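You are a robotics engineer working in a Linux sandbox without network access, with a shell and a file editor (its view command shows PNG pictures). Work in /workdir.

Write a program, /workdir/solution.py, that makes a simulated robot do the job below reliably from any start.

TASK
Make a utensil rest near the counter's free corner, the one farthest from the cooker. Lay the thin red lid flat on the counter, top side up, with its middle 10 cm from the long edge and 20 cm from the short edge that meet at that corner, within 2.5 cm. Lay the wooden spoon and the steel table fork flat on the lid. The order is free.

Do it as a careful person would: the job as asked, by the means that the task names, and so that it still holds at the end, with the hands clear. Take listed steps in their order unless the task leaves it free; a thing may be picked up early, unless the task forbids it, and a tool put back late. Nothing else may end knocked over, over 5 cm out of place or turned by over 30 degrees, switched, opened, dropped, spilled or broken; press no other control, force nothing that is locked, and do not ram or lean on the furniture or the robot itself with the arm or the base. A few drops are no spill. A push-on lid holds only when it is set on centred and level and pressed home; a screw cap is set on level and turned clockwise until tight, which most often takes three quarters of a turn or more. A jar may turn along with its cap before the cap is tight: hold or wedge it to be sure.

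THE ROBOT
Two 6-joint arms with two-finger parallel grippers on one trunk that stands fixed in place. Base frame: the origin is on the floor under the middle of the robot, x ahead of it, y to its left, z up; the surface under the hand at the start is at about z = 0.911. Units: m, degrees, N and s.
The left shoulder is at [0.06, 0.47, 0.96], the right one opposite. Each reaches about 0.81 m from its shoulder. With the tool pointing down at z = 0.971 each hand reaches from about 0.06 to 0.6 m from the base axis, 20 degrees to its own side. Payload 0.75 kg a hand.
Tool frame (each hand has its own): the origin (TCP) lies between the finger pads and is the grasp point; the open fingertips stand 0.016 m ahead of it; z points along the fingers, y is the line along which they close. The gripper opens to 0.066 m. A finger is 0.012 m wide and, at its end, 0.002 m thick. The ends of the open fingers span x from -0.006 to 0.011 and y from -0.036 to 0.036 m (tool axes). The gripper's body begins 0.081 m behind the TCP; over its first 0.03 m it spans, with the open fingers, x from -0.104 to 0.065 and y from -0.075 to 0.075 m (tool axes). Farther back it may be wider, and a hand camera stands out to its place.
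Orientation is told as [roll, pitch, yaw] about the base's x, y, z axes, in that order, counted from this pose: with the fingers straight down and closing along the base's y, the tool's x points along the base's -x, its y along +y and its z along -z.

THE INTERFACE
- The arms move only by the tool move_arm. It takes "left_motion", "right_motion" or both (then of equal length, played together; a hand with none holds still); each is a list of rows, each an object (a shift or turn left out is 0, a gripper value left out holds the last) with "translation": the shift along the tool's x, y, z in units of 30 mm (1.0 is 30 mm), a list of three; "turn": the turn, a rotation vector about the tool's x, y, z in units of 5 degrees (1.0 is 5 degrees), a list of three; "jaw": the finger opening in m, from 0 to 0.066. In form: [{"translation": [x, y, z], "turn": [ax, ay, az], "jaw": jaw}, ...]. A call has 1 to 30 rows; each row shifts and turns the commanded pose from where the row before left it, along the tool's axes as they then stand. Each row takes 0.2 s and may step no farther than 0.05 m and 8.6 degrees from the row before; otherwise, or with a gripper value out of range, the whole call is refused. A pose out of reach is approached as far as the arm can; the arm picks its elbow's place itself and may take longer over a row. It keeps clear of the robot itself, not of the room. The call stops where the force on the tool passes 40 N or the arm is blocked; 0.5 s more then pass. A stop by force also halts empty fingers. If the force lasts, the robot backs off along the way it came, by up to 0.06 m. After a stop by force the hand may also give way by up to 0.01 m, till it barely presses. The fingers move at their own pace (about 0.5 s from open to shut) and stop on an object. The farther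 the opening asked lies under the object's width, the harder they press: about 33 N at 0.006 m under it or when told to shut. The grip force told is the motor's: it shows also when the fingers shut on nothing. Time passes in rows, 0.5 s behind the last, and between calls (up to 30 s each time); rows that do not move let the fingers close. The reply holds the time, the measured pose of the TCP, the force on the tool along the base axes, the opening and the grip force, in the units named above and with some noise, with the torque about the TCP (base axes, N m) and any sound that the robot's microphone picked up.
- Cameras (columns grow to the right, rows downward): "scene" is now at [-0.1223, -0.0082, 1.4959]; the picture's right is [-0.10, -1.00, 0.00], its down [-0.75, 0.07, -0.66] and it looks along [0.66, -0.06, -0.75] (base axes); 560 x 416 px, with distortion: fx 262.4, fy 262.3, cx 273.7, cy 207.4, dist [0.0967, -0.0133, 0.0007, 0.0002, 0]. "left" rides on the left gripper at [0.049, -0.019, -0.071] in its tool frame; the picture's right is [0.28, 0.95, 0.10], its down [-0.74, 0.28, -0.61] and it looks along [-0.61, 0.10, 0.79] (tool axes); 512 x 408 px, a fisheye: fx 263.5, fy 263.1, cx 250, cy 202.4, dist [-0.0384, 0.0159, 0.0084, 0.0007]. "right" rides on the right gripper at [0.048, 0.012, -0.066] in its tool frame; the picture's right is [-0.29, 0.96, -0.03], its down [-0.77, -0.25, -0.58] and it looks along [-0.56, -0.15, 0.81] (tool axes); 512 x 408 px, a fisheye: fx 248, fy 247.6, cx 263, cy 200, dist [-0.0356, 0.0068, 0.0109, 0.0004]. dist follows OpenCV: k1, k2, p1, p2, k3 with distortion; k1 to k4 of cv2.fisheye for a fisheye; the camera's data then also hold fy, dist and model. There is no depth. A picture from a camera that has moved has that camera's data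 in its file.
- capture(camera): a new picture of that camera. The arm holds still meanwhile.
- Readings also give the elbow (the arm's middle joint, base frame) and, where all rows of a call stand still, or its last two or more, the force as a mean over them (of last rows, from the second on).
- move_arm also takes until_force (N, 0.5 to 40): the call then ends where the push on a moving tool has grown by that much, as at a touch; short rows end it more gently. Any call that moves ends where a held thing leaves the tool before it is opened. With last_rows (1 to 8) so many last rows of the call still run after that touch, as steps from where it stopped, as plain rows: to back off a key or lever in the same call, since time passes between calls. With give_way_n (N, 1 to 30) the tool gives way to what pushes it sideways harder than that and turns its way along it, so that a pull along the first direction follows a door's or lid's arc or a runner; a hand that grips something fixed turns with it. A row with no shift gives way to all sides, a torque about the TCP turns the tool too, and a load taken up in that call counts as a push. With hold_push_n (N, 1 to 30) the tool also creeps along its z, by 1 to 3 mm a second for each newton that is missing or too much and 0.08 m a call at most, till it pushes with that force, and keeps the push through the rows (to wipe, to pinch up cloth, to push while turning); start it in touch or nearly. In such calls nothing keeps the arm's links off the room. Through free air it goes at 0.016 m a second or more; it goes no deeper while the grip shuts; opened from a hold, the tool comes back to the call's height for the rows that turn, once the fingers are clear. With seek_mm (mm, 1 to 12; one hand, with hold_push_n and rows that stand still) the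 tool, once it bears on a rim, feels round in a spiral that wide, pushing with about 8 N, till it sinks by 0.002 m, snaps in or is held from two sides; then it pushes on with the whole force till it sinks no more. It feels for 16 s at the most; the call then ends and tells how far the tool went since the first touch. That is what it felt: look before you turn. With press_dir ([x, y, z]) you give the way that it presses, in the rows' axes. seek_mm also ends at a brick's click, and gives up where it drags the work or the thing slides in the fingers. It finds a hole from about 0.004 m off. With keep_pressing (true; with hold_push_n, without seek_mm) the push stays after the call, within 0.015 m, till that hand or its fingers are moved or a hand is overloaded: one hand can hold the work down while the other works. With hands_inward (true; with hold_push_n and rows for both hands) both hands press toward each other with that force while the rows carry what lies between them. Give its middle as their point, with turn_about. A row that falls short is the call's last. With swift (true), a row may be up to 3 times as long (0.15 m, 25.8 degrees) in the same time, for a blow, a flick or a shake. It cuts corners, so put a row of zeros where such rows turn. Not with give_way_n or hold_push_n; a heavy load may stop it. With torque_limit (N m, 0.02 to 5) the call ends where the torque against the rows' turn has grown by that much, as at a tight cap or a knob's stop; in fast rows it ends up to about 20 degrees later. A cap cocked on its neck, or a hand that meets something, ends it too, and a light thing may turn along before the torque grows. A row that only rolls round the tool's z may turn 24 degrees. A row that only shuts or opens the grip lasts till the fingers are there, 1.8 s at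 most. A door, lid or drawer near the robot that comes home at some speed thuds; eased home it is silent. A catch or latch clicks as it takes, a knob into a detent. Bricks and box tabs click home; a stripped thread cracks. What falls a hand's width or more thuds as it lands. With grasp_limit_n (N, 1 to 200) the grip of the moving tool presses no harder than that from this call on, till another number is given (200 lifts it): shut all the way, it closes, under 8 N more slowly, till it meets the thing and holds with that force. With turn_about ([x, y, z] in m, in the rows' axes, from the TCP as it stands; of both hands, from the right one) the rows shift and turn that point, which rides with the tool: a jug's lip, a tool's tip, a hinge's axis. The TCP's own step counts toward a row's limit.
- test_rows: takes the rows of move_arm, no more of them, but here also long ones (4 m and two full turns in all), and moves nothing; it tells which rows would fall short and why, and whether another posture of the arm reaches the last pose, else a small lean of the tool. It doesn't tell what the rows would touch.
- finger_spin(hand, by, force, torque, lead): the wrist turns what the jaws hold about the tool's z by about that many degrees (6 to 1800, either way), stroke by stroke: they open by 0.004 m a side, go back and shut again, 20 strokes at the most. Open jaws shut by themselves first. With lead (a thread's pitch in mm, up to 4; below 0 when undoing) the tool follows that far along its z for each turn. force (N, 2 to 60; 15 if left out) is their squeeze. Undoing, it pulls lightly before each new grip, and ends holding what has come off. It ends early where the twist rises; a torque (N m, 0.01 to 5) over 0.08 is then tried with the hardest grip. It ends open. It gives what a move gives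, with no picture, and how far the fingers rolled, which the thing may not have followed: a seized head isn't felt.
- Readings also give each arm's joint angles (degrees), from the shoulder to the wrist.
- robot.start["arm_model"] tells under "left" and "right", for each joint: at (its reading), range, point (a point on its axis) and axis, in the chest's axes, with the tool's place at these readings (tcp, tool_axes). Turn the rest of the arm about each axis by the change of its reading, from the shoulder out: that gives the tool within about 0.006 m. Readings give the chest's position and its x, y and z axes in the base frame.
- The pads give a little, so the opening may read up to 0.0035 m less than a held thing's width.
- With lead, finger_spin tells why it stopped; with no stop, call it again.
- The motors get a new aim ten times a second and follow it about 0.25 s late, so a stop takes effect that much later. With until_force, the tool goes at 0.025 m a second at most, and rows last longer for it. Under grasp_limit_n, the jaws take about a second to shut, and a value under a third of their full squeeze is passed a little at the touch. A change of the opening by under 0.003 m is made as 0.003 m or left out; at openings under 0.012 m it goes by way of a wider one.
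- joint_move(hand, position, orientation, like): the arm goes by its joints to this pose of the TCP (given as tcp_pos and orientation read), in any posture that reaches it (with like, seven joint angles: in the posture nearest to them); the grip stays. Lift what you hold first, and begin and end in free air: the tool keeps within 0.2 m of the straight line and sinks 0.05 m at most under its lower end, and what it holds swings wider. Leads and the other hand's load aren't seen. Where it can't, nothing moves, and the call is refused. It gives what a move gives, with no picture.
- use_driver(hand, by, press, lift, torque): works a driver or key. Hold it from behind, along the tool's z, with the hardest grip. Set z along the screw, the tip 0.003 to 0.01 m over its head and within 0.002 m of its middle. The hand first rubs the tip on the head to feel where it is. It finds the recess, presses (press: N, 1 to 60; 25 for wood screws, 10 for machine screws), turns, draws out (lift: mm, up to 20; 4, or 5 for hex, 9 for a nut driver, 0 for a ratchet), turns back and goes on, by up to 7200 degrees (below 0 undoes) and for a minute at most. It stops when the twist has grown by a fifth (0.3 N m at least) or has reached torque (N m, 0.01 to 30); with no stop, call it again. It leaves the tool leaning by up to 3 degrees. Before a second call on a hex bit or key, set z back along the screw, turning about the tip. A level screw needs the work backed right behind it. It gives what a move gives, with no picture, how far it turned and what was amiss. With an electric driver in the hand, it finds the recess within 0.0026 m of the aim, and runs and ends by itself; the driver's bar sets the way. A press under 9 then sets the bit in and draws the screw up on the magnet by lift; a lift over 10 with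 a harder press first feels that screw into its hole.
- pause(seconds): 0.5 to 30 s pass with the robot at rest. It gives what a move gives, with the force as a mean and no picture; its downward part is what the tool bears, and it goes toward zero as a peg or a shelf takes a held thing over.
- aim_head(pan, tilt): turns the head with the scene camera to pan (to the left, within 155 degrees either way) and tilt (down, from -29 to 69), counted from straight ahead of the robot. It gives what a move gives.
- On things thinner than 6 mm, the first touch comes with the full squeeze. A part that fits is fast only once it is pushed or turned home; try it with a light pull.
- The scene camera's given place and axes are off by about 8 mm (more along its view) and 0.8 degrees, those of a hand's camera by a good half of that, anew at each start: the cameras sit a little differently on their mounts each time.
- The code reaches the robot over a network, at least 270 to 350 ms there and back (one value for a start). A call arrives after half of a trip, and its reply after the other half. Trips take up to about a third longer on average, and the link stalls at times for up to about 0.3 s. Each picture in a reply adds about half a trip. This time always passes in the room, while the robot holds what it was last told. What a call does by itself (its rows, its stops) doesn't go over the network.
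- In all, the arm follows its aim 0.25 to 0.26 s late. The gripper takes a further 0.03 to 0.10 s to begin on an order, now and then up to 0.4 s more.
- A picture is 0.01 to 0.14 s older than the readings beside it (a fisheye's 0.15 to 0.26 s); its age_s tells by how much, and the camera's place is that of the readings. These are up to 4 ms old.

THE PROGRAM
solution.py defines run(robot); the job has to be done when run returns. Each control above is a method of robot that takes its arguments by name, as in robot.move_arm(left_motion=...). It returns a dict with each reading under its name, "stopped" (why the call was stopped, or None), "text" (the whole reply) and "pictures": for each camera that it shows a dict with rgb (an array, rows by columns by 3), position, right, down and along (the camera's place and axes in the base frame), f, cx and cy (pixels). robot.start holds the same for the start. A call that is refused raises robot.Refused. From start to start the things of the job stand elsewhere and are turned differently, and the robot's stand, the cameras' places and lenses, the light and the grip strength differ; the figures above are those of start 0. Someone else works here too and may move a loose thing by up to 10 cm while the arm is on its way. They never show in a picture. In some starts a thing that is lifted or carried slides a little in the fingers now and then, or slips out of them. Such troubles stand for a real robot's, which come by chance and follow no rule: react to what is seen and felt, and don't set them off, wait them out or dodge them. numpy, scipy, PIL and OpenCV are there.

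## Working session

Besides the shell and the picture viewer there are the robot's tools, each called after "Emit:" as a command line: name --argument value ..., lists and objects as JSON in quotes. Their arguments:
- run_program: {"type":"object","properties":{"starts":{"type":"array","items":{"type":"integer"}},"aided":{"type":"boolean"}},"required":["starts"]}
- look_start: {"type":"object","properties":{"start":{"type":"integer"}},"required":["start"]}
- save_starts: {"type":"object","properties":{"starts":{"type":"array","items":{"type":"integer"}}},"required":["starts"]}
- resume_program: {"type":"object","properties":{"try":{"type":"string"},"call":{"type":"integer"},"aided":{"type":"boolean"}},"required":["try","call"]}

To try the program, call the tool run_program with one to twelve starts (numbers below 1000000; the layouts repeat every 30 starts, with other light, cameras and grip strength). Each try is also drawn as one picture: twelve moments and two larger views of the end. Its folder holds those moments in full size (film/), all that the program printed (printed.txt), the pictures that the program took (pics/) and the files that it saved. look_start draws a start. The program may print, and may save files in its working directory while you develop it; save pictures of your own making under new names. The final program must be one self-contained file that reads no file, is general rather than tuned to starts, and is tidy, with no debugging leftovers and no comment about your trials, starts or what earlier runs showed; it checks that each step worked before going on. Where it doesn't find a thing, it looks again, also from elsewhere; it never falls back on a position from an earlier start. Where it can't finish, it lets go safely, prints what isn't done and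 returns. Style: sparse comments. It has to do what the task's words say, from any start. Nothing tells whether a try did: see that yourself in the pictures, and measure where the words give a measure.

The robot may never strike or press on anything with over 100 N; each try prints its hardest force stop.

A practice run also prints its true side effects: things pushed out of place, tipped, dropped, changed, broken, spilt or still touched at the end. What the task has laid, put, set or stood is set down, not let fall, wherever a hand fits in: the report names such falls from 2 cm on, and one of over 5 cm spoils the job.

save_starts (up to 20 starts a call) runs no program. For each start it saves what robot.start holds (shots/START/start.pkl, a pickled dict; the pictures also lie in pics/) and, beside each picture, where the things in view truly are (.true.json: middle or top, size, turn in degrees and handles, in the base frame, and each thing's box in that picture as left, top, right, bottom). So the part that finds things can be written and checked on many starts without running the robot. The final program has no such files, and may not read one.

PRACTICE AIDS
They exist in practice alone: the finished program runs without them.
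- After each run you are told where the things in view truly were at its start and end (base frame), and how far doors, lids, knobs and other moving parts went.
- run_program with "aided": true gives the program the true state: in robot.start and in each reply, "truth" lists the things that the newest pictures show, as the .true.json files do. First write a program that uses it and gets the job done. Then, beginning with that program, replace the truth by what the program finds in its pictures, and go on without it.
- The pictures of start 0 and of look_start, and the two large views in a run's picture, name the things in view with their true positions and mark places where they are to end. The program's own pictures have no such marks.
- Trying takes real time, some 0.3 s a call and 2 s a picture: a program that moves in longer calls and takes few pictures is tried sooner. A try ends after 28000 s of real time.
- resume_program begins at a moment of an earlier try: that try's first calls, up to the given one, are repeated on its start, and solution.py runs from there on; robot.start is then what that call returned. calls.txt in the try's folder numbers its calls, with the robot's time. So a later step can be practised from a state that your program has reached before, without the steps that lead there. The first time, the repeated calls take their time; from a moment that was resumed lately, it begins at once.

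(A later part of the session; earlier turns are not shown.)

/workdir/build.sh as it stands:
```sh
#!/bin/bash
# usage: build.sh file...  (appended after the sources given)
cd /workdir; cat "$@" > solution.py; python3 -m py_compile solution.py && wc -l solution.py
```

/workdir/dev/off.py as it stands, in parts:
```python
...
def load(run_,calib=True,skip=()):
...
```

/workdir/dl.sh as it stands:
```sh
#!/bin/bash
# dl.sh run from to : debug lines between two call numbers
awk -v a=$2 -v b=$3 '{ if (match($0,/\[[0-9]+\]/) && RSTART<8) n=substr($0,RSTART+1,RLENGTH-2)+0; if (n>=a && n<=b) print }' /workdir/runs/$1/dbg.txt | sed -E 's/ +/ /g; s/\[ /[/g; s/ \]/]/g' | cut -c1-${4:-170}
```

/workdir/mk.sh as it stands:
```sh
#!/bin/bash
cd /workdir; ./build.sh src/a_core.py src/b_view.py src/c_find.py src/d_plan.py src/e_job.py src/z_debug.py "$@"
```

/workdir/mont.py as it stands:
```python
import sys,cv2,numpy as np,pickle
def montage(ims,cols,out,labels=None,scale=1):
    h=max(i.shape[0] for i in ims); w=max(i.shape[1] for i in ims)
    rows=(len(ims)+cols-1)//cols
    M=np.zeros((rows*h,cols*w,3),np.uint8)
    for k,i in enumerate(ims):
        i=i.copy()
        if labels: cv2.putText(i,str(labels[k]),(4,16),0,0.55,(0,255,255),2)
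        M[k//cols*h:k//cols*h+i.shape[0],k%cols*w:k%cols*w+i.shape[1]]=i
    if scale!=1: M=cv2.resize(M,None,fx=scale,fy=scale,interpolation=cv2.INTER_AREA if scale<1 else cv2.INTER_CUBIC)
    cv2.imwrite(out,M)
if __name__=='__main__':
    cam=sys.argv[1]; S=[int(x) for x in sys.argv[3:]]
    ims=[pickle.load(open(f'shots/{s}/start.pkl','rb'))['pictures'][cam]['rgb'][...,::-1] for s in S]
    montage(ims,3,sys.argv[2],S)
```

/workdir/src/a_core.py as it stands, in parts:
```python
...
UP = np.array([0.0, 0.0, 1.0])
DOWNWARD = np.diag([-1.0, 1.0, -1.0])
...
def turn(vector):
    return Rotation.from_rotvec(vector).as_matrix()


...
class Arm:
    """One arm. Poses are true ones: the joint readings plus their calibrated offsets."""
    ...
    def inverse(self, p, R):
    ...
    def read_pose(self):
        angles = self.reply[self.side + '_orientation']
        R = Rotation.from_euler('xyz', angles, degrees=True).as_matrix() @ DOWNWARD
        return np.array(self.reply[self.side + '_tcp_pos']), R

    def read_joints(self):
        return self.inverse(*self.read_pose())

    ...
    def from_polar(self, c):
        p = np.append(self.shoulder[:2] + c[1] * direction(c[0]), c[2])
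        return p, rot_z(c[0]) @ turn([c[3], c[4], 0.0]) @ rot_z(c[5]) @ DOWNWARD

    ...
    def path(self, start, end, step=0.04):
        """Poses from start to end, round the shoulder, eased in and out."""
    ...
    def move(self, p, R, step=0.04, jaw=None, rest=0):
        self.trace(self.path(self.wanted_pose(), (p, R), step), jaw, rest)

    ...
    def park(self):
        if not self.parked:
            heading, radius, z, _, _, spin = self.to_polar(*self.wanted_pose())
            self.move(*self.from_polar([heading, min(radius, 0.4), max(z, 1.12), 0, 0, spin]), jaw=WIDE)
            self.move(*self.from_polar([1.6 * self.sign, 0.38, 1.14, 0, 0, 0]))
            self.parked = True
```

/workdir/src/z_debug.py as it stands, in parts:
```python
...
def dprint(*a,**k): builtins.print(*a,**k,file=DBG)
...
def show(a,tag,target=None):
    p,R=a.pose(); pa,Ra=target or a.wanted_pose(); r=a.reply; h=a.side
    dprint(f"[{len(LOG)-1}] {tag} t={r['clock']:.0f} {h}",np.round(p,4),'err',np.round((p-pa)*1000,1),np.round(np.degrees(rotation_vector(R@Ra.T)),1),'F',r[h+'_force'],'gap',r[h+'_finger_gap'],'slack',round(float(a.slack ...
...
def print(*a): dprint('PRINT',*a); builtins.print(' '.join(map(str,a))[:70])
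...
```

```bash
cd /workdir && cat > dev/f2.py <<'EOF'
exec(open('/workdir/dev/off.py').read())
def extract(run_):
    L=pickle.load(open(f'/workdir/runs/{run_}/log.pkl','rb'))
    class R_: start=L[0][2]
    out={}
    for side in('left','right'):
        a=Arm(R_,side); p,R=a.read_pose(); D=[]; q0=a.read_joints()
        for i,(n,k,r) in enumerate(L):
            if n=='joint_move' and k['hand']==side:
                p=np.array(k['position']); R=Rotation.from_euler('xyz',k['orientation'],degrees=True).as_matrix()@DOWNWARD; Q=[a.inverse(p,R)]
            elif n!='move_arm' or side+'_motion' not in k: continue
            else:
                if 'hold_push_n' in k or r['stopped']: break
                Q=[]
                for row in k[side+'_motion']:
                    p=p+R@(0.03*np.array(row.get('translation',[0,0,0]))); R=R@turn(np.radians(5*np.array(row.get('turn',[0,0,0.])))); Q.append(a.inverse(p,R))
            a.reply=r; D.append(dict(i=i,aims=np.degrees(Q),q0=np.degrees(q0),q=np.degrees(a.read_joints()),F=np.array(r[side+'_force']),T=np.array(r[side+'_torque']),pose=a.read_pose(),sh=a.shoulder,el=np.array(r[side+'_elbow']))); q0=a.read_joints()
        out[side]=D
    return out
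if __name__=='__main__':
    ALL={}
    for f in sorted(glob.glob('/workdir/runs/01[2345]*')):
        for s,D in extract(os.path.basename(f)).items(): ALL[os.path.basename(f),s]=D
    pickle.dump(ALL,open('/workdir/dev/lag.pkl','wb'))
    np.set_printoptions(precision=2,suppress=True,linewidth=200)
    for key in(('015_start64','left'),('015_start64','right'),('015_start87','left')):
        print(key)
        for d in ALL[key]:
            p,R=d['pose']; h=np.radians(d['q'][0]); ax=np.array([-np.sin(h),np.cos(h),0])
            tau=[(np.cross(p-o,d['F'])+d['T'])@x for o,x in((d['sh'],UP),(d['sh'],ax),(d['el'],ax))]
            print(d['i'],'q',d['q'][1:3].round(0),'moved',(d['q']-d['q0']).round(1),'e',(d['q']-d['aims'][-1]),'tau',np.array(tau))
EOF
python3 dev/f2.py
```

```text
PRINT ('015_start64', 'left')
('015_start64', 'left')
PRINT 1 q [13. 65.] moved [-0.  -0.1 -1.2 -0.   0.8 -0. ] e [-0.06  1.11  0.55  0.06 -0.34 -0.05] tau [0.05 2.82 1.99]
1 q [13. 65.] moved [-0.  -0.1 -1.2 -0.   0.8 -0. ] e [-0.06  1.11  0.
PRINT 2 q [19. 56.] moved [141.4   5.5  -9.4  -0.6   5.5  49.8] e [ 0.31  0.72  0.95 -0.5  -0.03  0.43] tau [-0.21  1.2   4.01]
2 q [19. 56.] moved [141.4   5.5  -9.4  -0.6   5.5  49.8] e [ 0.31  0.
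PRINT 7 q [13. 66.] moved [-111.2   -6.1   10.1   -0.1   -5.7   -0.5] e [ 0.51  1.27 -0.13 -0.61 -0.04 -0.06] tau [ 0.48 -0.28 -4.55]
7 q [13. 66.] moved [-111.2   -6.1   10.1   -0.1   -5.7   -0.5] e [ 0.
PRINT 8 q [34. 48.] moved [-15.4  21.4 -17.5   0.4  -4.   79.7] e [ 0.21 -0.17 -0.04 -0.2   0.46 -0.34] tau [0.33 2.05 5.53]
8 q [34. 48.] moved [-15.4  21.4 -17.5   0.4  -4.   79.7] e [ 0.21 -0.
PRINT 10 q [34. 48.] moved [  0.    0.2   0.1  -0.   -0.3 -79.4] e [ 0.21 -0.01  0.01 -0.2   0.19  0.27] tau [0.41 1.61 4.22]
10 q [34. 48.] moved [  0.    0.2   0.1  -0.   -0.3 -79.4] e [ 0.21 -0
PRINT 12 q [36. 46.] moved [ -0.    2.   -2.2  -0.6 -21.5 -80.1] e [ 0.17 -0.16  0.16 -0.26  0.2   0.17] tau [0.64 0.72 2.94]
12 q [36. 46.] moved [ -0.    2.   -2.2  -0.6 -21.5 -80.1] e [ 0.17 -0
PRINT 14 q [39. 38.] moved [ 13.5   2.9  -7.8   0.5   5.  -63.5] e [ 0.06 -0.1   0.7  -0.5  -0.35  0.21] tau [0.03 2.58 5.17]
14 q [39. 38.] moved [ 13.5   2.9  -7.8   0.5   5.  -63.5] e [ 0.06 -0
PRINT 16 q [14. 61.] moved [-20.1 -24.6  23.   -0.1  21.6 100.2] e [ 0.29  1.34 -0.3  -0.31 -0.32 -0.21] tau [ 0.24 -0.13 -4.33]
16 q [14. 61.] moved [-20.1 -24.6  23.   -0.1  21.6 100.2] e [ 0.29  1
PRINT 18 q [40. 41.] moved [-24.3  25.6 -20.8   0.5 -35.2 160.8] e [ 0.15  0.02 -0.26  0.43  0.37 -0.49] tau [0.51 2.96 6.26]
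18 q [40. 41.] moved [-24.3  25.6 -20.8   0.5 -35.2 160.8] e [ 0.15  0
PRINT 20 q [51. 35.] moved [   0.4   10.9   -5.2  -11.6   -8.8 -227.7] e [-0.09  0.09 -0.3   0.65  0.38 -0.07] tau [-1.81  1.96  5.37]
20 q [51. 35.] moved [   0.4   10.9   -5.2  -11.6   -8.8 -227.7] e [-0
PRINT 21 q [54. 32.] moved [  0.1   3.3  -3.   -2.8  -0.4 -46.9] e [-0.08  0.54 -1.11  0.38  1.02  0.08] tau [-0.6   0.46  2.68]
21 q [54. 32.] moved [  0.1   3.3  -3.   -2.8  -0.4 -46.9] e [-0.08  0
PRINT 23 q [54. 37.] moved [ 0.   0.   4.5 -0.1 -4.3  0.2] e [ 0.01  1.07 -1.14  0.67  0.65 -0.39] tau [ 0.1  -2.45 -4.05]
23 q [54. 37.] moved [ 0.   0.   4.5 -0.1 -4.3  0.2] e [ 0.01  1.07 -1
PRINT 24 q [54. 37.] moved [-0.  -0.   0.1 -0.1 -0.1 -0. ] e [-0.01  1.36 -1.87  1.29  1.01 -0.83] tau [-0.03  0.32  0.33]
24 q [54. 37.] moved [-0.  -0.   0.1 -0.1 -0.1 -0. ] e [-0.01  1.36 -1
PRINT 25 q [54. 40.] moved [-0.   0.   3.2 -1.4 -2.9  1.6] e [-0.    0.64 -1.39  0.44  1.01 -0.22] tau [-0.11 -2.88 -2.98]
25 q [54. 40.] moved [-0.   0.   3.2 -1.4 -2.9  1.6] e [-0.    0.64 -1
PRINT ('015_start64', 'right')
('015_start64', 'right')
PRINT 3 q [21. 55.] moved [ 0.1 -8.5  5.4  0.   2.2 -0. ] e [ 0.11  1.31 -0.26 -0.04 -0.33  0.  ] tau [-0.05 -0.6  -5.11]
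3 q [21. 55.] moved [ 0.1 -8.5  5.4  0.   2.2 -0. ] e [ 0.11  1.31 -0.
PRINT 4 q [19. 57.] moved [-152.3   -1.8    2.1    0.5    2.4  -60.6] e [-0.05  2.59  1.5   0.51 -0.79 -0.18] tau [ 0.29  1.41 -1.13]
4 q [19. 57.] moved [-152.3   -1.8    2.1    0.5    2.4  -60.6] e [-0.
PRINT 33 q [11. 67.] moved [157.1  -7.8   9.9  -0.3  -5.7   0. ] e [-0.21 -0.05  0.76  0.21 -0.81 -0.17] tau [-0.32 -0.61 -4.97]
33 q [11. 67.] moved [157.1  -7.8   9.9  -0.3  -5.7   0. ] e [-0.21 -0
PRINT 34 q [33. 50.] moved [-25.4  21.2 -16.9   1.   -4.3  79.3] e [-0.54 -1.67  1.43  1.24 -0.57 -0.86] tau [0.47 1.75 5.09]
34 q [33. 50.] moved [-25.4  21.2 -16.9   1.   -4.3  79.3] e [-0.54 -1
PRINT 36 q [33. 49.] moved [  0.    0.7  -0.5  -2.6  -0.9 -80.6] e [-0.73 -1.23  0.26  1.25 -0.47 -0.17] tau [-0.05 -1.72 -0.9 ]
36 q [33. 49.] moved [  0.    0.7  -0.5  -2.6  -0.9 -80.6] e [-0.73 -1
PRINT 38 q [36. 47.] moved [  0.6   2.7  -2.2  -0.5 -20.6 -79.9] e [-0.81 -1.18  0.46  1.26  0.02 -0.5 ] tau [-0.54  1.28  4.4 ]
38 q [36. 47.] moved [  0.6   2.7  -2.2  -0.5 -20.6 -79.9] e [-0.81 -1
PRINT 40 q [42. 30.] moved [ 27.1   6.5 -17.1  -1.8   0.5 161.8] e [-0.3  -1.55  0.79  0.41 -0.04 -0.23] tau [-0.94  2.32  5.35]
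40 q [42. 30.] moved [ 27.1   6.5 -17.1  -1.8   0.5 161.8] e [-0.3  -1
PRINT 42 q [20. 63.] moved [-22.3 -22.9  32.9   1.3  20.2 -43.4] e [-0.68  0.62 -0.06  1.05 -0.67 -0.52] tau [ 0.58 -0.08 -5.07]
42 q [20. 63.] moved [-22.3 -22.9  32.9   1.3  20.2 -43.4] e [-0.68  0
PRINT 44 q [  4. 106.] moved [  -8.7  -15.6   42.9   30.5  -39.8 -109.5] e [-0.41  0.49  0.01  1.41  0.4  -1.05] tau [-0.77  0.34 -4.05]
44 q [  4. 106.] moved [  -8.7  -15.6   42.9   30.5  -39.8 -109.5] e [
PRINT 46 q [  5. 108.] moved [-0.2  1.4  2.2  1.6 -3.5 -3.1] e [-0.37 -1.21 -0.1   1.46  0.03 -1.1 ] tau [ 0.43 -2.46 -2.55]
46 q [  5. 108.] moved [-0.2  1.4  2.2  1.6 -3.5 -3.1] e [-0.37 -1.21 
PRINT 47 q [  6. 108.] moved [-0.1  0.6  0.1 -1.   0.1  0.5] e [-0.79 -1.27  0.14  1.86  0.01 -1.7 ] tau [ 0.22 -0.75  1.11]
47 q [  6. 108.] moved [-0.1  0.6  0.1 -1.   0.1  0.5] e [-0.79 -1.27 
PRINT 48 q [  7. 110.] moved [ 0.1  1.4  1.5  0.9 -2.4 -1.5] e [-0.66 -1.2  -0.4   1.42  0.54 -0.98] tau [-0.42 -2.39 -2.61]
48 q [  7. 110.] moved [ 0.1  1.4  1.5  0.9 -2.4 -1.5] e [-0.66 -1.2  
PRINT ('015_start87', 'left')
('015_start87', 'left')
PRINT 1 q [ 7. 73.] moved [-0.1  0.  -1.7  0.1  1.4 -0. ] e [ 0.04  0.39  0.39 -0.04 -0.1   0.03] tau [0.07 1.63 2.78]
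1 q [ 7. 73.] moved [-0.1  0.  -1.7  0.1  1.4 -0. ] e [ 0.04  0.39  0.
PRINT 2 q [18. 56.] moved [129.5  11.7 -16.8  -0.6   6.2  37.8] e [ 0.17  0.33  1.15 -0.62 -0.35  0.27] tau [-0.4   1.24  4.57]
2 q [18. 56.] moved [129.5  11.7 -16.8  -0.6   6.2  37.8] e [ 0.17  0.
PRINT 18 q [12. 66.] moved [-137.9   -5.9   10.     0.7   -5.4   -0.3] e [ 0.11  1.08  0.06  0.1  -0.05 -0.04] tau [ 0.11  0.49 -3.  ]
18 q [12. 66.] moved [-137.9   -5.9   10.     0.7   -5.4   -0.3] e [ 0
PRINT 19 q [34. 48.] moved [ 11.   21.6 -17.7   0.1  -4.5  79.7] e [-0.24 -0.17 -0.04  0.19  0.06 -0.32] tau [-0.09  1.65  5.16]
19 q [34. 48.] moved [ 11.   21.6 -17.7   0.1  -4.5  79.7] e [-0.24 -0
PRINT 21 q [34. 49.] moved [  0.1  -0.1   0.7  -1.3  -0.4 -80. ] e [ 0.14  0.15 -0.13  0.16 -0.02  0.26] tau [ 0.44 -0.83 -0.92]
21 q [34. 49.] moved [  0.1  -0.1   0.7  -1.3  -0.4 -80. ] e [ 0.14  0
PRINT 23 q [36. 47.] moved [ -0.1   2.3  -2.1  -0.2 -20.4 -79.8] e [ 0.   -0.37  0.17 -0.03  0.29  0.44] tau [-0.51  0.03  2.68]
23 q [36. 47.] moved [ -0.1   2.3  -2.1  -0.2 -20.4 -79.8] e [ 0.   -0
PRINT 25 q [32. 46.] moved [ -8.9  -3.9  -0.9  -0.1  15.1 141.5] e [ 0.09  1.98  0.02  0.31 -0.3  -0.32] tau [ 0.1   1.71 -1.14]
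25 q [32. 46.] moved [ -8.9  -3.9  -0.9  -0.1  15.1 141.5] e [ 0.09  1
PRINT 27 q [45. 28.] moved [   7.5   12.8  -18.3    1.2  -24.8 -103.5] e [-0.23 -0.08 -0.13 -0.08  0.78  0.25] tau [-0.19  2.92  6.26]
27 q [45. 28.] moved [   7.5   12.8  -18.3    1.2  -24.8 -103.5] e [-0
PRINT 29 q [35. 49.] moved [ 20.4 -10.   21.2  -0.5  -0.4 199.5] e [-0.03  2.04 -0.42 -0.32  0.21 -0.24] tau [-0.74  1.23 -3.33]
29 q [35. 49.] moved [ 20.4 -10.   21.2  -0.5  -0.4 199.5] e [-0.03  2
PRINT 31 q [ 7. 69.] moved [  -3.5  -27.8   20.5   -0.6   36.9 -176.2] e [ 0.33  1.32 -0.24 -0.14 -0.29  0.49] tau [ 0.44 -0.15 -4.38]
31 q [ 7. 69.] moved [  -3.5  -27.8   20.5   -0.6   36.9 -176.2] e [ 0
PRINT 33 q [44. 28.] moved [-41.5  36.1 -41.5   0.6  -5.1 -21.4] e [-0.08 -0.27  0.38  0.48 -0.14  0.02] tau [0.1  3.37 6.33]
33 q [44. 28.] moved [-41.5  36.1 -41.5   0.6  -5.1 -21.4] e [-0.08 -0
PRINT 35 q [53. 28.] moved [-3.8  9.2 -0.4  0.3  0.8 82.7] e [-0.06 -0.21  0.22  0.68 -0.07 -0.32] tau [ 0.45 -1.14  0.64]
35 q [53. 28.] moved [-3.8  9.2 -0.4  0.3  0.8 82.7] e [-0.06 -0.21  0
PRINT 37 q [53. 31.] moved [-0.   0.2  3.6 -0.2 -3.5  0.3] e [-0.11  1.95 -1.41  0.52  0.95 -0.19] tau [ 0.22 -2.61 -4.98]
37 q [53. 31.] moved [-0.   0.2  3.6 -0.2 -3.5  0.3] e [-0.11  1.95 -1
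PRINT 38 q [53. 34.] moved [ 0.  -0.1  2.5 -0.2 -1.7  0.2] e [-0.21  2.02 -0.05  0.88  0.01 -0.18] tau [ 0.38 -2.57 -6.78]
38 q [53. 34.] moved [ 0.  -0.1  2.5 -0.2 -1.7  0.2] e [-0.21  2.02 -0
PRINT 39 q [53. 32.] moved [ 0.  -0.1 -1.6 -0.5  1.1  0.1] e [-0.3   2.06 -0.32  0.76  0.22 -0.08] tau [-0.62  3.72  2.53]
39 q [53. 32.] moved [ 0.  -0.1 -1.6 -0.5  1.1  0.1] e [-0.3   2.06 -0
PRINT 40 q [53. 35.] moved [-0.   0.1  3.  -0.  -2.8 -0.1] e [-0.32  2.52 -1.2   0.75  0.91 -0.19] tau [-0.18 -2.01 -6.35]
40 q [53. 35.] moved [-0.   0.1  3.  -0.  -2.8 -0.1] e [-0.32  2.52 -1
```

```bash
cd /workdir && cat > dev/e9.py <<'EOF'

def main(robot):
    arms=[Arm(robot,s) for s in('left','right')]; rng=np.random.default_rng(1)
    def jm(a,p,R):
        a.reply=robot.joint_move(hand=a.side,position=p.tolist(),orientation=Rotation.from_matrix(R@DOWNWARD).as_euler('xyz',degrees=True).tolist(),like=a.reply[a.side+'_joint angles'])
        a.aim=a.wanted=a.inverse(p,R); show(a,'joint_move'); dprint(a.reply['text'].split('head pan')[1])
    for a in arms:
        jm(a,a.read_pose()[0]+0.02*UP,DOWNWARD); a.park()
    for a in arms:
        for n in range(22):
            r=rng.uniform(0.33,0.66); lean=max(0,(r-0.48)*220)+rng.uniform(0,5)
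            pose=a.from_polar([a.sign*rng.uniform(1.2,1.9),r,rng.uniform(1.0,1.03),0,-np.radians(lean),rng.uniform(-1,1)])
            a.move(*pose,step=0.025,rest=1)
            if n%3==0: a.move(pose[0]-0.02*UP,pose[1],0.015)
            if n%6==0: a.move(*pose,0.008)
            if n%11==10: jm(a,pose[0]+0.01*UP,pose[1])
        a.park()
EOF
sed -i 's/^def print(\*a): dprint(.PRINT.,\*a); builtins.print/def print(*a,**k):\n    if DBG is None or DBG.name!="dbg.txt": return builtins.print(*a,**k)\n    dprint("PRINT",*a); builtins.print/' src/z_debug.py; ./mk.sh dev/e9.py
```

```text
1346 solution.py
```

Emit:
run_program --starts '[64,68,87]' --aided true

```text
start 64: the program ran to its end; ended at 206 s after 82 calls; force stops 0; side effects: none; picture: runs/016_start64/film.png
truly, at the start (base frame, m): lid middle [0.349, -0.166, 0.928], turned -87.0 degrees; wooden spoon middle [0.605, 0.006, 0.917], turned -120.0 degrees; fork middle [0.661, 0.243, 0.92], turned -133.0 degrees; pepper mill head middle [0.556, -0.439, 1.052], turned to 0.0 degrees (shut 0.0, open 360.0)
truly, at the end (base frame, m): lid middle [0.349, -0.166, 0.928], turned -87.0 degrees; laminate counter top [0.706, -0.449, 0.909], turned -87.0 degrees; wooden spoon middle [0.605, 0.006, 0.917], turned -120.0 degrees; fork middle [0.661, 0.243, 0.92], turned -133.0 degrees
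truly, parts that move: pepper mill head turns from 0 (shut) to 360 (open) degrees: 0 at the start, 0 to 0 on the way, 0 at the end
calls 83 t 206

start 68: the program ran to its end; ended at 215 s after 82 calls; force stops 0; side effects: none; picture: runs/016_start68/film.png
truly, at the start (base frame, m): lid middle [0.396, -0.36, 0.923], turned -89.0 degrees; laminate counter top [0.693, -0.546, 0.905], turned -91.0 degrees; wooden spoon middle [0.613, -0.124, 0.912], turned -52.0 degrees; fork middle [0.669, 0.089, 0.916], turned -30.0 degrees
truly, at the end (base frame, m): lid middle [0.396, -0.36, 0.923], turned -89.0 degrees; laminate counter top [0.693, -0.546, 0.905], turned -91.0 degrees; wooden spoon middle [0.613, -0.124, 0.912], turned -52.0 degrees; fork middle [0.669, 0.089, 0.916], turned -30.0 degrees
calls 83 t 214

start 87: the program ran to its end; ended at 204 s after 82 calls; force stops 0; side effects: none; picture: runs/016_start87/film.png
truly, at the start (base frame, m): lid middle [0.331, -0.036, 0.93], turned -109.0 degrees; laminate counter top [0.627, -0.365, 0.912], turned -96.0 degrees; wooden spoon middle [0.484, 0.091, 0.92], turned -14.0 degrees; fork middle [0.688, 0.318, 0.922], turned 70.0 degrees; pepper mill head middle [0.499, -0.388, 1.055], turned to 0.0 degrees (shut 0.0, open 360.0); pepper mill middle [0.499, -0.388, 0.971], turned -119.0 degrees; salt shaker middle [0.502, -0.488, 0.956], turned -70.0 degrees
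truly, at the end (base frame, m): lid middle [0.331, -0.036, 0.93], turned -109.0 degrees; laminate counter top [0.627, -0.365, 0.912], turned -96.0 degrees; wooden spoon middle [0.484, 0.091, 0.92], turned -14.0 degrees; fork middle [0.688, 0.318, 0.922], turned 70.0 degrees
truly, parts that move: pepper mill head turns from 0 (shut) to 360 (open) degrees: 0 at the start, 0 to 0 on the way, 0 at the end; kitchen scale tare button slides from 0 (shut) to 2 (open) mm: -0 at the start, -0 to -0 on the way, -0 at the end
calls 83 t 204
```

```bash
cd /workdir && ./dl.sh 016_start64 0 7 200; grep -A3 -B1 joint_move runs/016_start64/dbg.txt | sed -n 10,22p | cut -c1-200; cat > dev/f3.py <<'EOF'
__name__='x'; exec(open('/workdir/dev/f2.py').read())
ALL={}
for f in sorted(glob.glob('/workdir/runs/016*')):
    for s,D in extract(os.path.basename(f)).items(): ALL[os.path.basename(f),s]=D
pickle.dump(ALL,open('/workdir/dev/lag.pkl','wb'))
np.set_printoptions(precision=2,suppress=True,linewidth=200)
for key in(('016_start64','right'),):
    for d in ALL[key][:30]:
        p,R=d['pose']; h=np.radians(d['q'][0]); ax=np.array([-np.sin(h),np.cos(h),0])
        tau=[(np.cross(p-o,d['F'])+d['T'])@x for o,x in((d['sh'],UP),(d['sh'],ax),(d['el'],ax))]
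        print(d['i'],'q',d['q'][1:3].round(0),'mv',(d['q']-d['q0'])[[0,1,2,4]].round(1),'e',(d['q']-d['aims'][-1]),'tau',np.array(tau).round(1))
EOF
python3 dev/f3.py
```

```text
[1] joint_move t=1 left [0.2958 0.1955 1.1261] err [-0.7 0.9 -5.2] [0.5 0.4 0.1] F [-7.8, 11.1, -10.1] gap 0.0661 slack 20
, tilt: [6.7, 51.2]
[2] trace t=2 left [0.2963 0.1949 1.1275] err [-0.2 0.3 -3.8] [0.5 0.4 0.1] F [-6.0, 6.2, -7.0] gap 0.0661 slack 20
[3] trace t=8 left [0.0501 0.851 1.1374] err [1.2 1. -2.6] [-1. 0.1 -0.2] F [1.8, -12.1, -9.1] gap 0.0661 slack 16
[4] joint_move t=10 right [0.278 -0.085 1.099] err [-0. 0. -5.5] [-0.7 0.3 0.] F [-10.2, -17.6, -12.9] gap 0.0661 slack 19
, tilt: [6.7, 51.2]
[5] trace t=11 right [0.2581 -0.1196 1.1113] err [0.9 2.2 -8.7] [-1.2 0.5 0.] F [10.7, 18.3, 10.5] gap 0.0661 slack 20
[6] trace t=18 right [0.05 -0.8507 1.1311] err [1.1 -1.1 -8.9] [1.1 -0. 0.2] F [-0.4, -19.7, 8.3] gap 0.0661 slack 17
[7] trace t=21 left [0.1911 0.9494 1.0232] err [-1.9 -1.6 -5.3] [-0.8 0.1 0.5] F [-5.3, -16.2, -6.2] gap 0.0661 slack 39
[23]   trace t=60 left [0.1883 1.0094 1.0201] err [-1.9 -0.8 -4. ] [-0.9  0.1  0.2] F [-5.0, -19.0, -6.0] gap 0.0661 slack 34
[24] joint_move t=62 left [0.1887 1.0095 1.0238] err [ -1.5  -0.7 -10.3] [-0.9  0.1  0.1] F [-5.1, -18.7, -6.2] gap 0.0661 slack 33
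, tilt: [6.7, 51.2]
[25]   trace t=66 left [-0.0223  0.8186  1.0207] err [-0.2  1.1 -5.6] [-1.  -0.1 -0.3] F [-2.9, 14.8, 1.3] gap 0.0661 slack 41
[26]   trace t=68 left [0.0238 0.888  1.0165] err [-2.1 -1.3 -5.1] [-0.8 -0.  -0.1] F [0.1, -15.5, -6.4] gap 0.0661 slack 38
--
[41]   trace t=105 left [0.1611 0.9002 1.0031] err [-1.3 -0.8 -6.8] [-0.9  0.1  0.2] F [2.2, 10.5, 5.4] gap 0.0661 slack 42
[42] joint_move t=106 left [0.1613 0.9008 1.03  ] err [-1.1 -0.2 -9.9] [-1.2  0.3  0.2] F [-2.2, -11.7, -6.4] gap 0.0661 slack 36
, tilt: [6.7, 51.2]
[43]   trace t=108 left [0.1523 0.8619 1.1126] err [-0.2  2.5 -7.4] [-0.9  0.2  0.1] F [-0.9, 1.7, -6.8] gap 0.0661 slack 20
[44]   trace t=110 left [0.051  0.8515 1.1326] err [ 2.1  1.5 -7.4] [-1.1 -0.  -0.6] F [0.0, 16.5, 7.7] gap 0.0661 slack 17
--
[61]   trace t=157 right [ 0.0299 -0.9294  1.0094] err [  0.6  -1.9 -11.4] [1.3 0.1 0.8] F [-0.6, -20.5, 2.9] gap 0.0661 slack 41
4 q [30. 45.] mv [ 0.   0.8 -4.1  3.3] e [ 0.04  0.3   0.63 -0.09 -0.17  0.01] tau [0.1 2.5 5.8]
5 q [22. 55.] mv [ 0.1 -8.3  9.7 -0.9] e [ 0.11  2.32  0.01 -0.16  0.12  0.07] tau [-0.2 -0.6 -5.4]
6 q [18. 56.] mv [-152.1   -3.7    1.2    2.4] e [ 0.17  1.69  0.88 -0.   -0.67 -0.  ] tau [-0. -0. -5.]
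45 q [23. 72.] mv [ 12.4   4.5  15.9 -20.9] e [-0.    0.59 -0.19 -0.14  0.28  0.39] tau [-0.3 -0.9  0.7]
46 q [23. 75.] mv [-0.   0.3  3.2 -3.7] e [-0.05  0.49 -0.28 -0.06  0.28  0.14] tau [ 0.3 -2.7 -2.2]
47 q [23. 73.] mv [-0.  -0.  -2.8  3.3] e [-0.1   2.31  0.74  0.06 -0.41 -0.02] tau [0.2 3.5 2.2]
48 q [14. 85.] mv [-6.1 -9.  12.2 -4.7] e [ 0.3   2.18  0.1  -0.15  0.01 -0.46] tau [ 0.3  0.3 -4.8]
49 q [35. 56.] mv [-12.2  21.4 -28.4  -5.6] e [ 0.31  0.34  0.84 -0.02 -0.11 -0.24] tau [0.3 0.6 2.9]
50 q [31. 64.] mv [20.6 -4.8  7.8 10.7] e [-0.03  2.67 -0.13 -0.1  -0.39 -0.22] tau [-0.3 -0.2 -5.7]
51 q [31. 67.] mv [ 0.  -0.   3.  -3.3] e [ 0.02  0.77 -0.36 -0.12  0.26 -0.17] tau [-0.5 -1.8 -2.2]
52 q [25. 69.] mv [-30.3  -5.3   2.2   1.4] e [ 0.51  2.75 -0.19 -0.02 -0.2   0.36] tau [ 0.2  0.3 -4.3]
53 q [40. 49.] mv [  1.5  14.8 -20.  -17.6] e [-0.12  0.38  0.75  0.06  0.2  -0.33] tau [-0.3  1.9  6.1]
54 q [11. 92.] mv [ 28.1 -29.2  42.3   9.7] e [-0.28  1.99  0.22  0.03 -0.73 -0.18] tau [-0.5 -0.  -4.8]
55 q [11. 94.] mv [ 0.1  0.5  2.7 -3.3] e [-0.13  0.15 -0.01  0.03 -0.   -0.14] tau [-0.1 -1.9 -1.9]
56 q [11. 92.] mv [ 0.  -0.3 -2.5  3.4] e [-0.08  2.17  0.9   0.02 -0.69 -0.38] tau [0.4 3.3 2.2]
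57 q [42. 48.] mv [-21.9  30.8 -44.4 -10.1] e [ 0.34  0.38  0.83 -0.08  0.01 -0.19] tau [0.3 2.4 6.4]
58 q [47. 42.] mv [ 18.6   5.3  -6.  -12.6] e [-0.02  0.62  0.6  -0.12  0.36  0.04] tau [-0.8  2.1  6.2]
59 q [42. 49.] mv [-3.7 -4.8  7.5 15.8] e [ 0.14  3.15 -0.12  0.18 -0.25 -0.21] tau [ 0.6 -0.8 -5.9]
60 q [42. 52.] mv [-0.   0.1  3.3 -3.2] e [ 0.11  2.59 -0.43  0.22  0.53 -0.28] tau [-0.1 -1.5 -5.5]
61 q [29. 65.] mv [ -9.3 -13.4  12.2  17.1] e [ 0.13  2.8  -0.22 -0.11 -0.32 -0.62] tau [ 0.4 -0.7 -5.8]
62 q [29. 64.] mv [-0.1 -0.1 -0.7  1.5] e [ 0.07  1.4   1.18  0.02 -0.61  0.  ] tau [0.3 2.9 3.3]
63 q [26. 72.] mv [-12.7  -3.4   8.1  -2.5] e [ 0.06  2.39 -0.09 -0.    0.19 -0.08] tau [ 0.6 -0.3 -5.3]
64 q [41. 50.] mv [ 11.8  15.2 -22.3 -15.4] e [-0.17  0.17  0.93  0.05  0.02 -0.29] tau [-0.2 -0.2  2.1]
65 q [41. 53.] mv [ 0.   0.2  3.2 -3.3] e [-0.13  0.3  -0.03  0.06  0.45 -0.25] tau [-0.5 -3.  -2.4]
66 q [41. 49.] mv [ 0.1 -0.  -3.5  3.8] e [-0.06  0.89  0.54 -0.09  0.22 -0.19] tau [-0.1  1.7  3.6]
67 q [38. 49.] mv [ 6.  -2.9 -0.3 23.7] e [-0.02  2.48  0.8  -0.14 -0.55 -0.08] tau [-0.2  1.3 -2.5]
68 q [41. 47.] mv [ 11.1   2.5  -2.  -20.6] e [-0.3   0.44  0.62  0.08  0.51 -0.32] tau [-0.4  1.9  6.1]
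69 q [23. 72.] mv [ -1.5 -17.8  25.3  11.3] e [ 0.27  2.28 -0.06 -0.05 -0.03  0.45] tau [ 0.3 -0.1 -5.3]
70 q [23. 75.] mv [ 0.   0.   3.3 -3.6] e [ 0.28  0.45 -0.09 -0.09  0.35  0.47] tau [ 0.2 -2.  -2.5]
71 q [41. 48.] mv [ -4.2  18.1 -27.1 -15. ] e [ 0.15  0.16  0.83  0.    0.29 -0.32] tau [0.7 2.5 6.5]
```

```bash
cd /workdir && cat > dev/f4.py <<'EOF'
import pickle,numpy as np
from scipy.optimize import least_squares
np.set_printoptions(precision=2,suppress=True,linewidth=200)
ALL=pickle.load(open('/workdir/dev/lag.pkl','rb'))
def sim(D,j,x):
    out=[]
    for d in D:
        q=d['q0'][j]
        for a in d['aims']:
            s=np.sin(np.radians(a[1]))-0.5 if j==1 else np.sin(np.radians(a[1]+a[2]+a[4]))-0.2 if j==4 else 0
            q=np.clip(q,a[j]+x[0]+x[2]*s,a[j]+x[1]+x[3]*s)
        out.append(q-d['q'][j])
    return np.array(out)
for j in range(6):
    print('joint',j)
    for key,D in ALL.items():
        r=least_squares(lambda x:np.r_[sim(D[1:],j,x),0.05*x[2:]],[-.2,1.,0,0]); print('  ',key,r.x,'rms',r.fun.std().round(2),'max',abs(r.fun).max().round(2))
EOF
python3 dev/f4.py
```

```text
joint 0
   ('016_start64', 'left') [-0.16  0.17  0.    0.  ] rms 0.08 max 0.22
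   ('016_start64', 'right') [-0.15  0.23  0.    0.  ] rms 0.12 max 0.34
   ('016_start68', 'left') [-0.17  0.09  0.    0.  ] rms 0.12 max 0.3
   ('016_start68', 'right') [-0.21  0.12  0.    0.  ] rms 0.11 max 0.33
   ('016_start87', 'left') [-0.13  0.22  0.    0.  ] rms 0.09 max 0.26
   ('016_start87', 'right') [-0.14  0.15  0.    0.  ] rms 0.06 max 0.14
joint 1
   ('016_start64', 'left') [0.32 2.29 0.4  1.38] rms 0.14 max 0.33
   ('016_start64', 'right') [ 0.3   2.69 -0.05  2.26] rms 0.18 max 0.51
   ('016_start68', 'left') [0.26 2.39 0.09 1.61] rms 0.17 max 0.4
   ('016_start68', 'right') [0.17 2.65 0.86 1.85] rms 0.21 max 0.73
   ('016_start87', 'left') [0.13 2.49 0.58 1.69] rms 0.14 max 0.33
   ('016_start87', 'right') [0.23 2.37 0.78 1.38] rms 0.12 max 0.37
joint 2
   ('016_start64', 'left') [-0.02  0.58  0.    0.  ] rms 0.32 max 0.86
   ('016_start64', 'right') [-0.07  0.9   0.    0.  ] rms 0.24 max 0.95
   ('016_start68', 'left') [0.08 0.88 0.   0.  ] rms 0.39 max 0.93
   ('016_start68', 'right') [-0.    0.84  0.    0.  ] rms 0.41 max 0.98
   ('016_start87', 'left') [0.01 0.77 0.   0.  ] rms 0.29 max 0.73
   ('016_start87', 'right') [-0.02  0.85  0.    0.  ] rms 0.26 max 0.79
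joint 3
   ('016_start64', 'left') [-0.2  1.   0.   0. ] rms 0.12 max 0.26
   ('016_start64', 'right') [-0.2  1.   0.   0. ] rms 0.12 max 0.32
   ('016_start68', 'left') [-0.09  1.    0.    0.  ] rms 0.08 max 0.24
   ('016_start68', 'right') [-0.2  1.   0.   0. ] rms 0.12 max 0.32
   ('016_start87', 'left') [-0.07  1.    0.    0.  ] rms 0.08 max 0.25
   ('016_start87', 'right') [-0.2  1.   0.   0. ] rms 0.1 max 0.29
joint 4
   ('016_start64', 'left') [-0.15  0.25 -0.39  0.56] rms 0.26 max 0.66
   ('016_start64', 'right') [-0.3   0.24  0.79  0.23] rms 0.22 max 0.52
   ('016_start68', 'left') [-0.2   0.14  0.91 -0.99] rms 0.28 max 0.65
   ('016_start68', 'right') [-0.08  0.2   0.76  0.28] rms 0.24 max 0.64
   ('016_start87', 'left') [-0.23  0.3   0.47  0.87] rms 0.25 max 0.67
   ('016_start87', 'right') [-0.24  0.22 -0.42  0.2 ] rms 0.2 max 0.59
joint 5
   ('016_start64', 'left') [-0.17  0.27  0.    0.  ] rms 0.13 max 0.31
   ('016_start64', 'right') [-0.24  0.12  0.    0.  ] rms 0.18 max 0.4
   ('016_start68', 'left') [-0.2   0.21  0.    0.  ] rms 0.16 max 0.41
   ('016_start68', 'right') [-0.28  0.18  0.    0.  ] rms 0.17 max 0.42
   ('016_start87', 'left') [-0.22  0.18  0.    0.  ] rms 0.15 max 0.42
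   ('016_start87', 'right') [-0.19  0.17  0.    0.  ] rms 0.13 max 0.32
```

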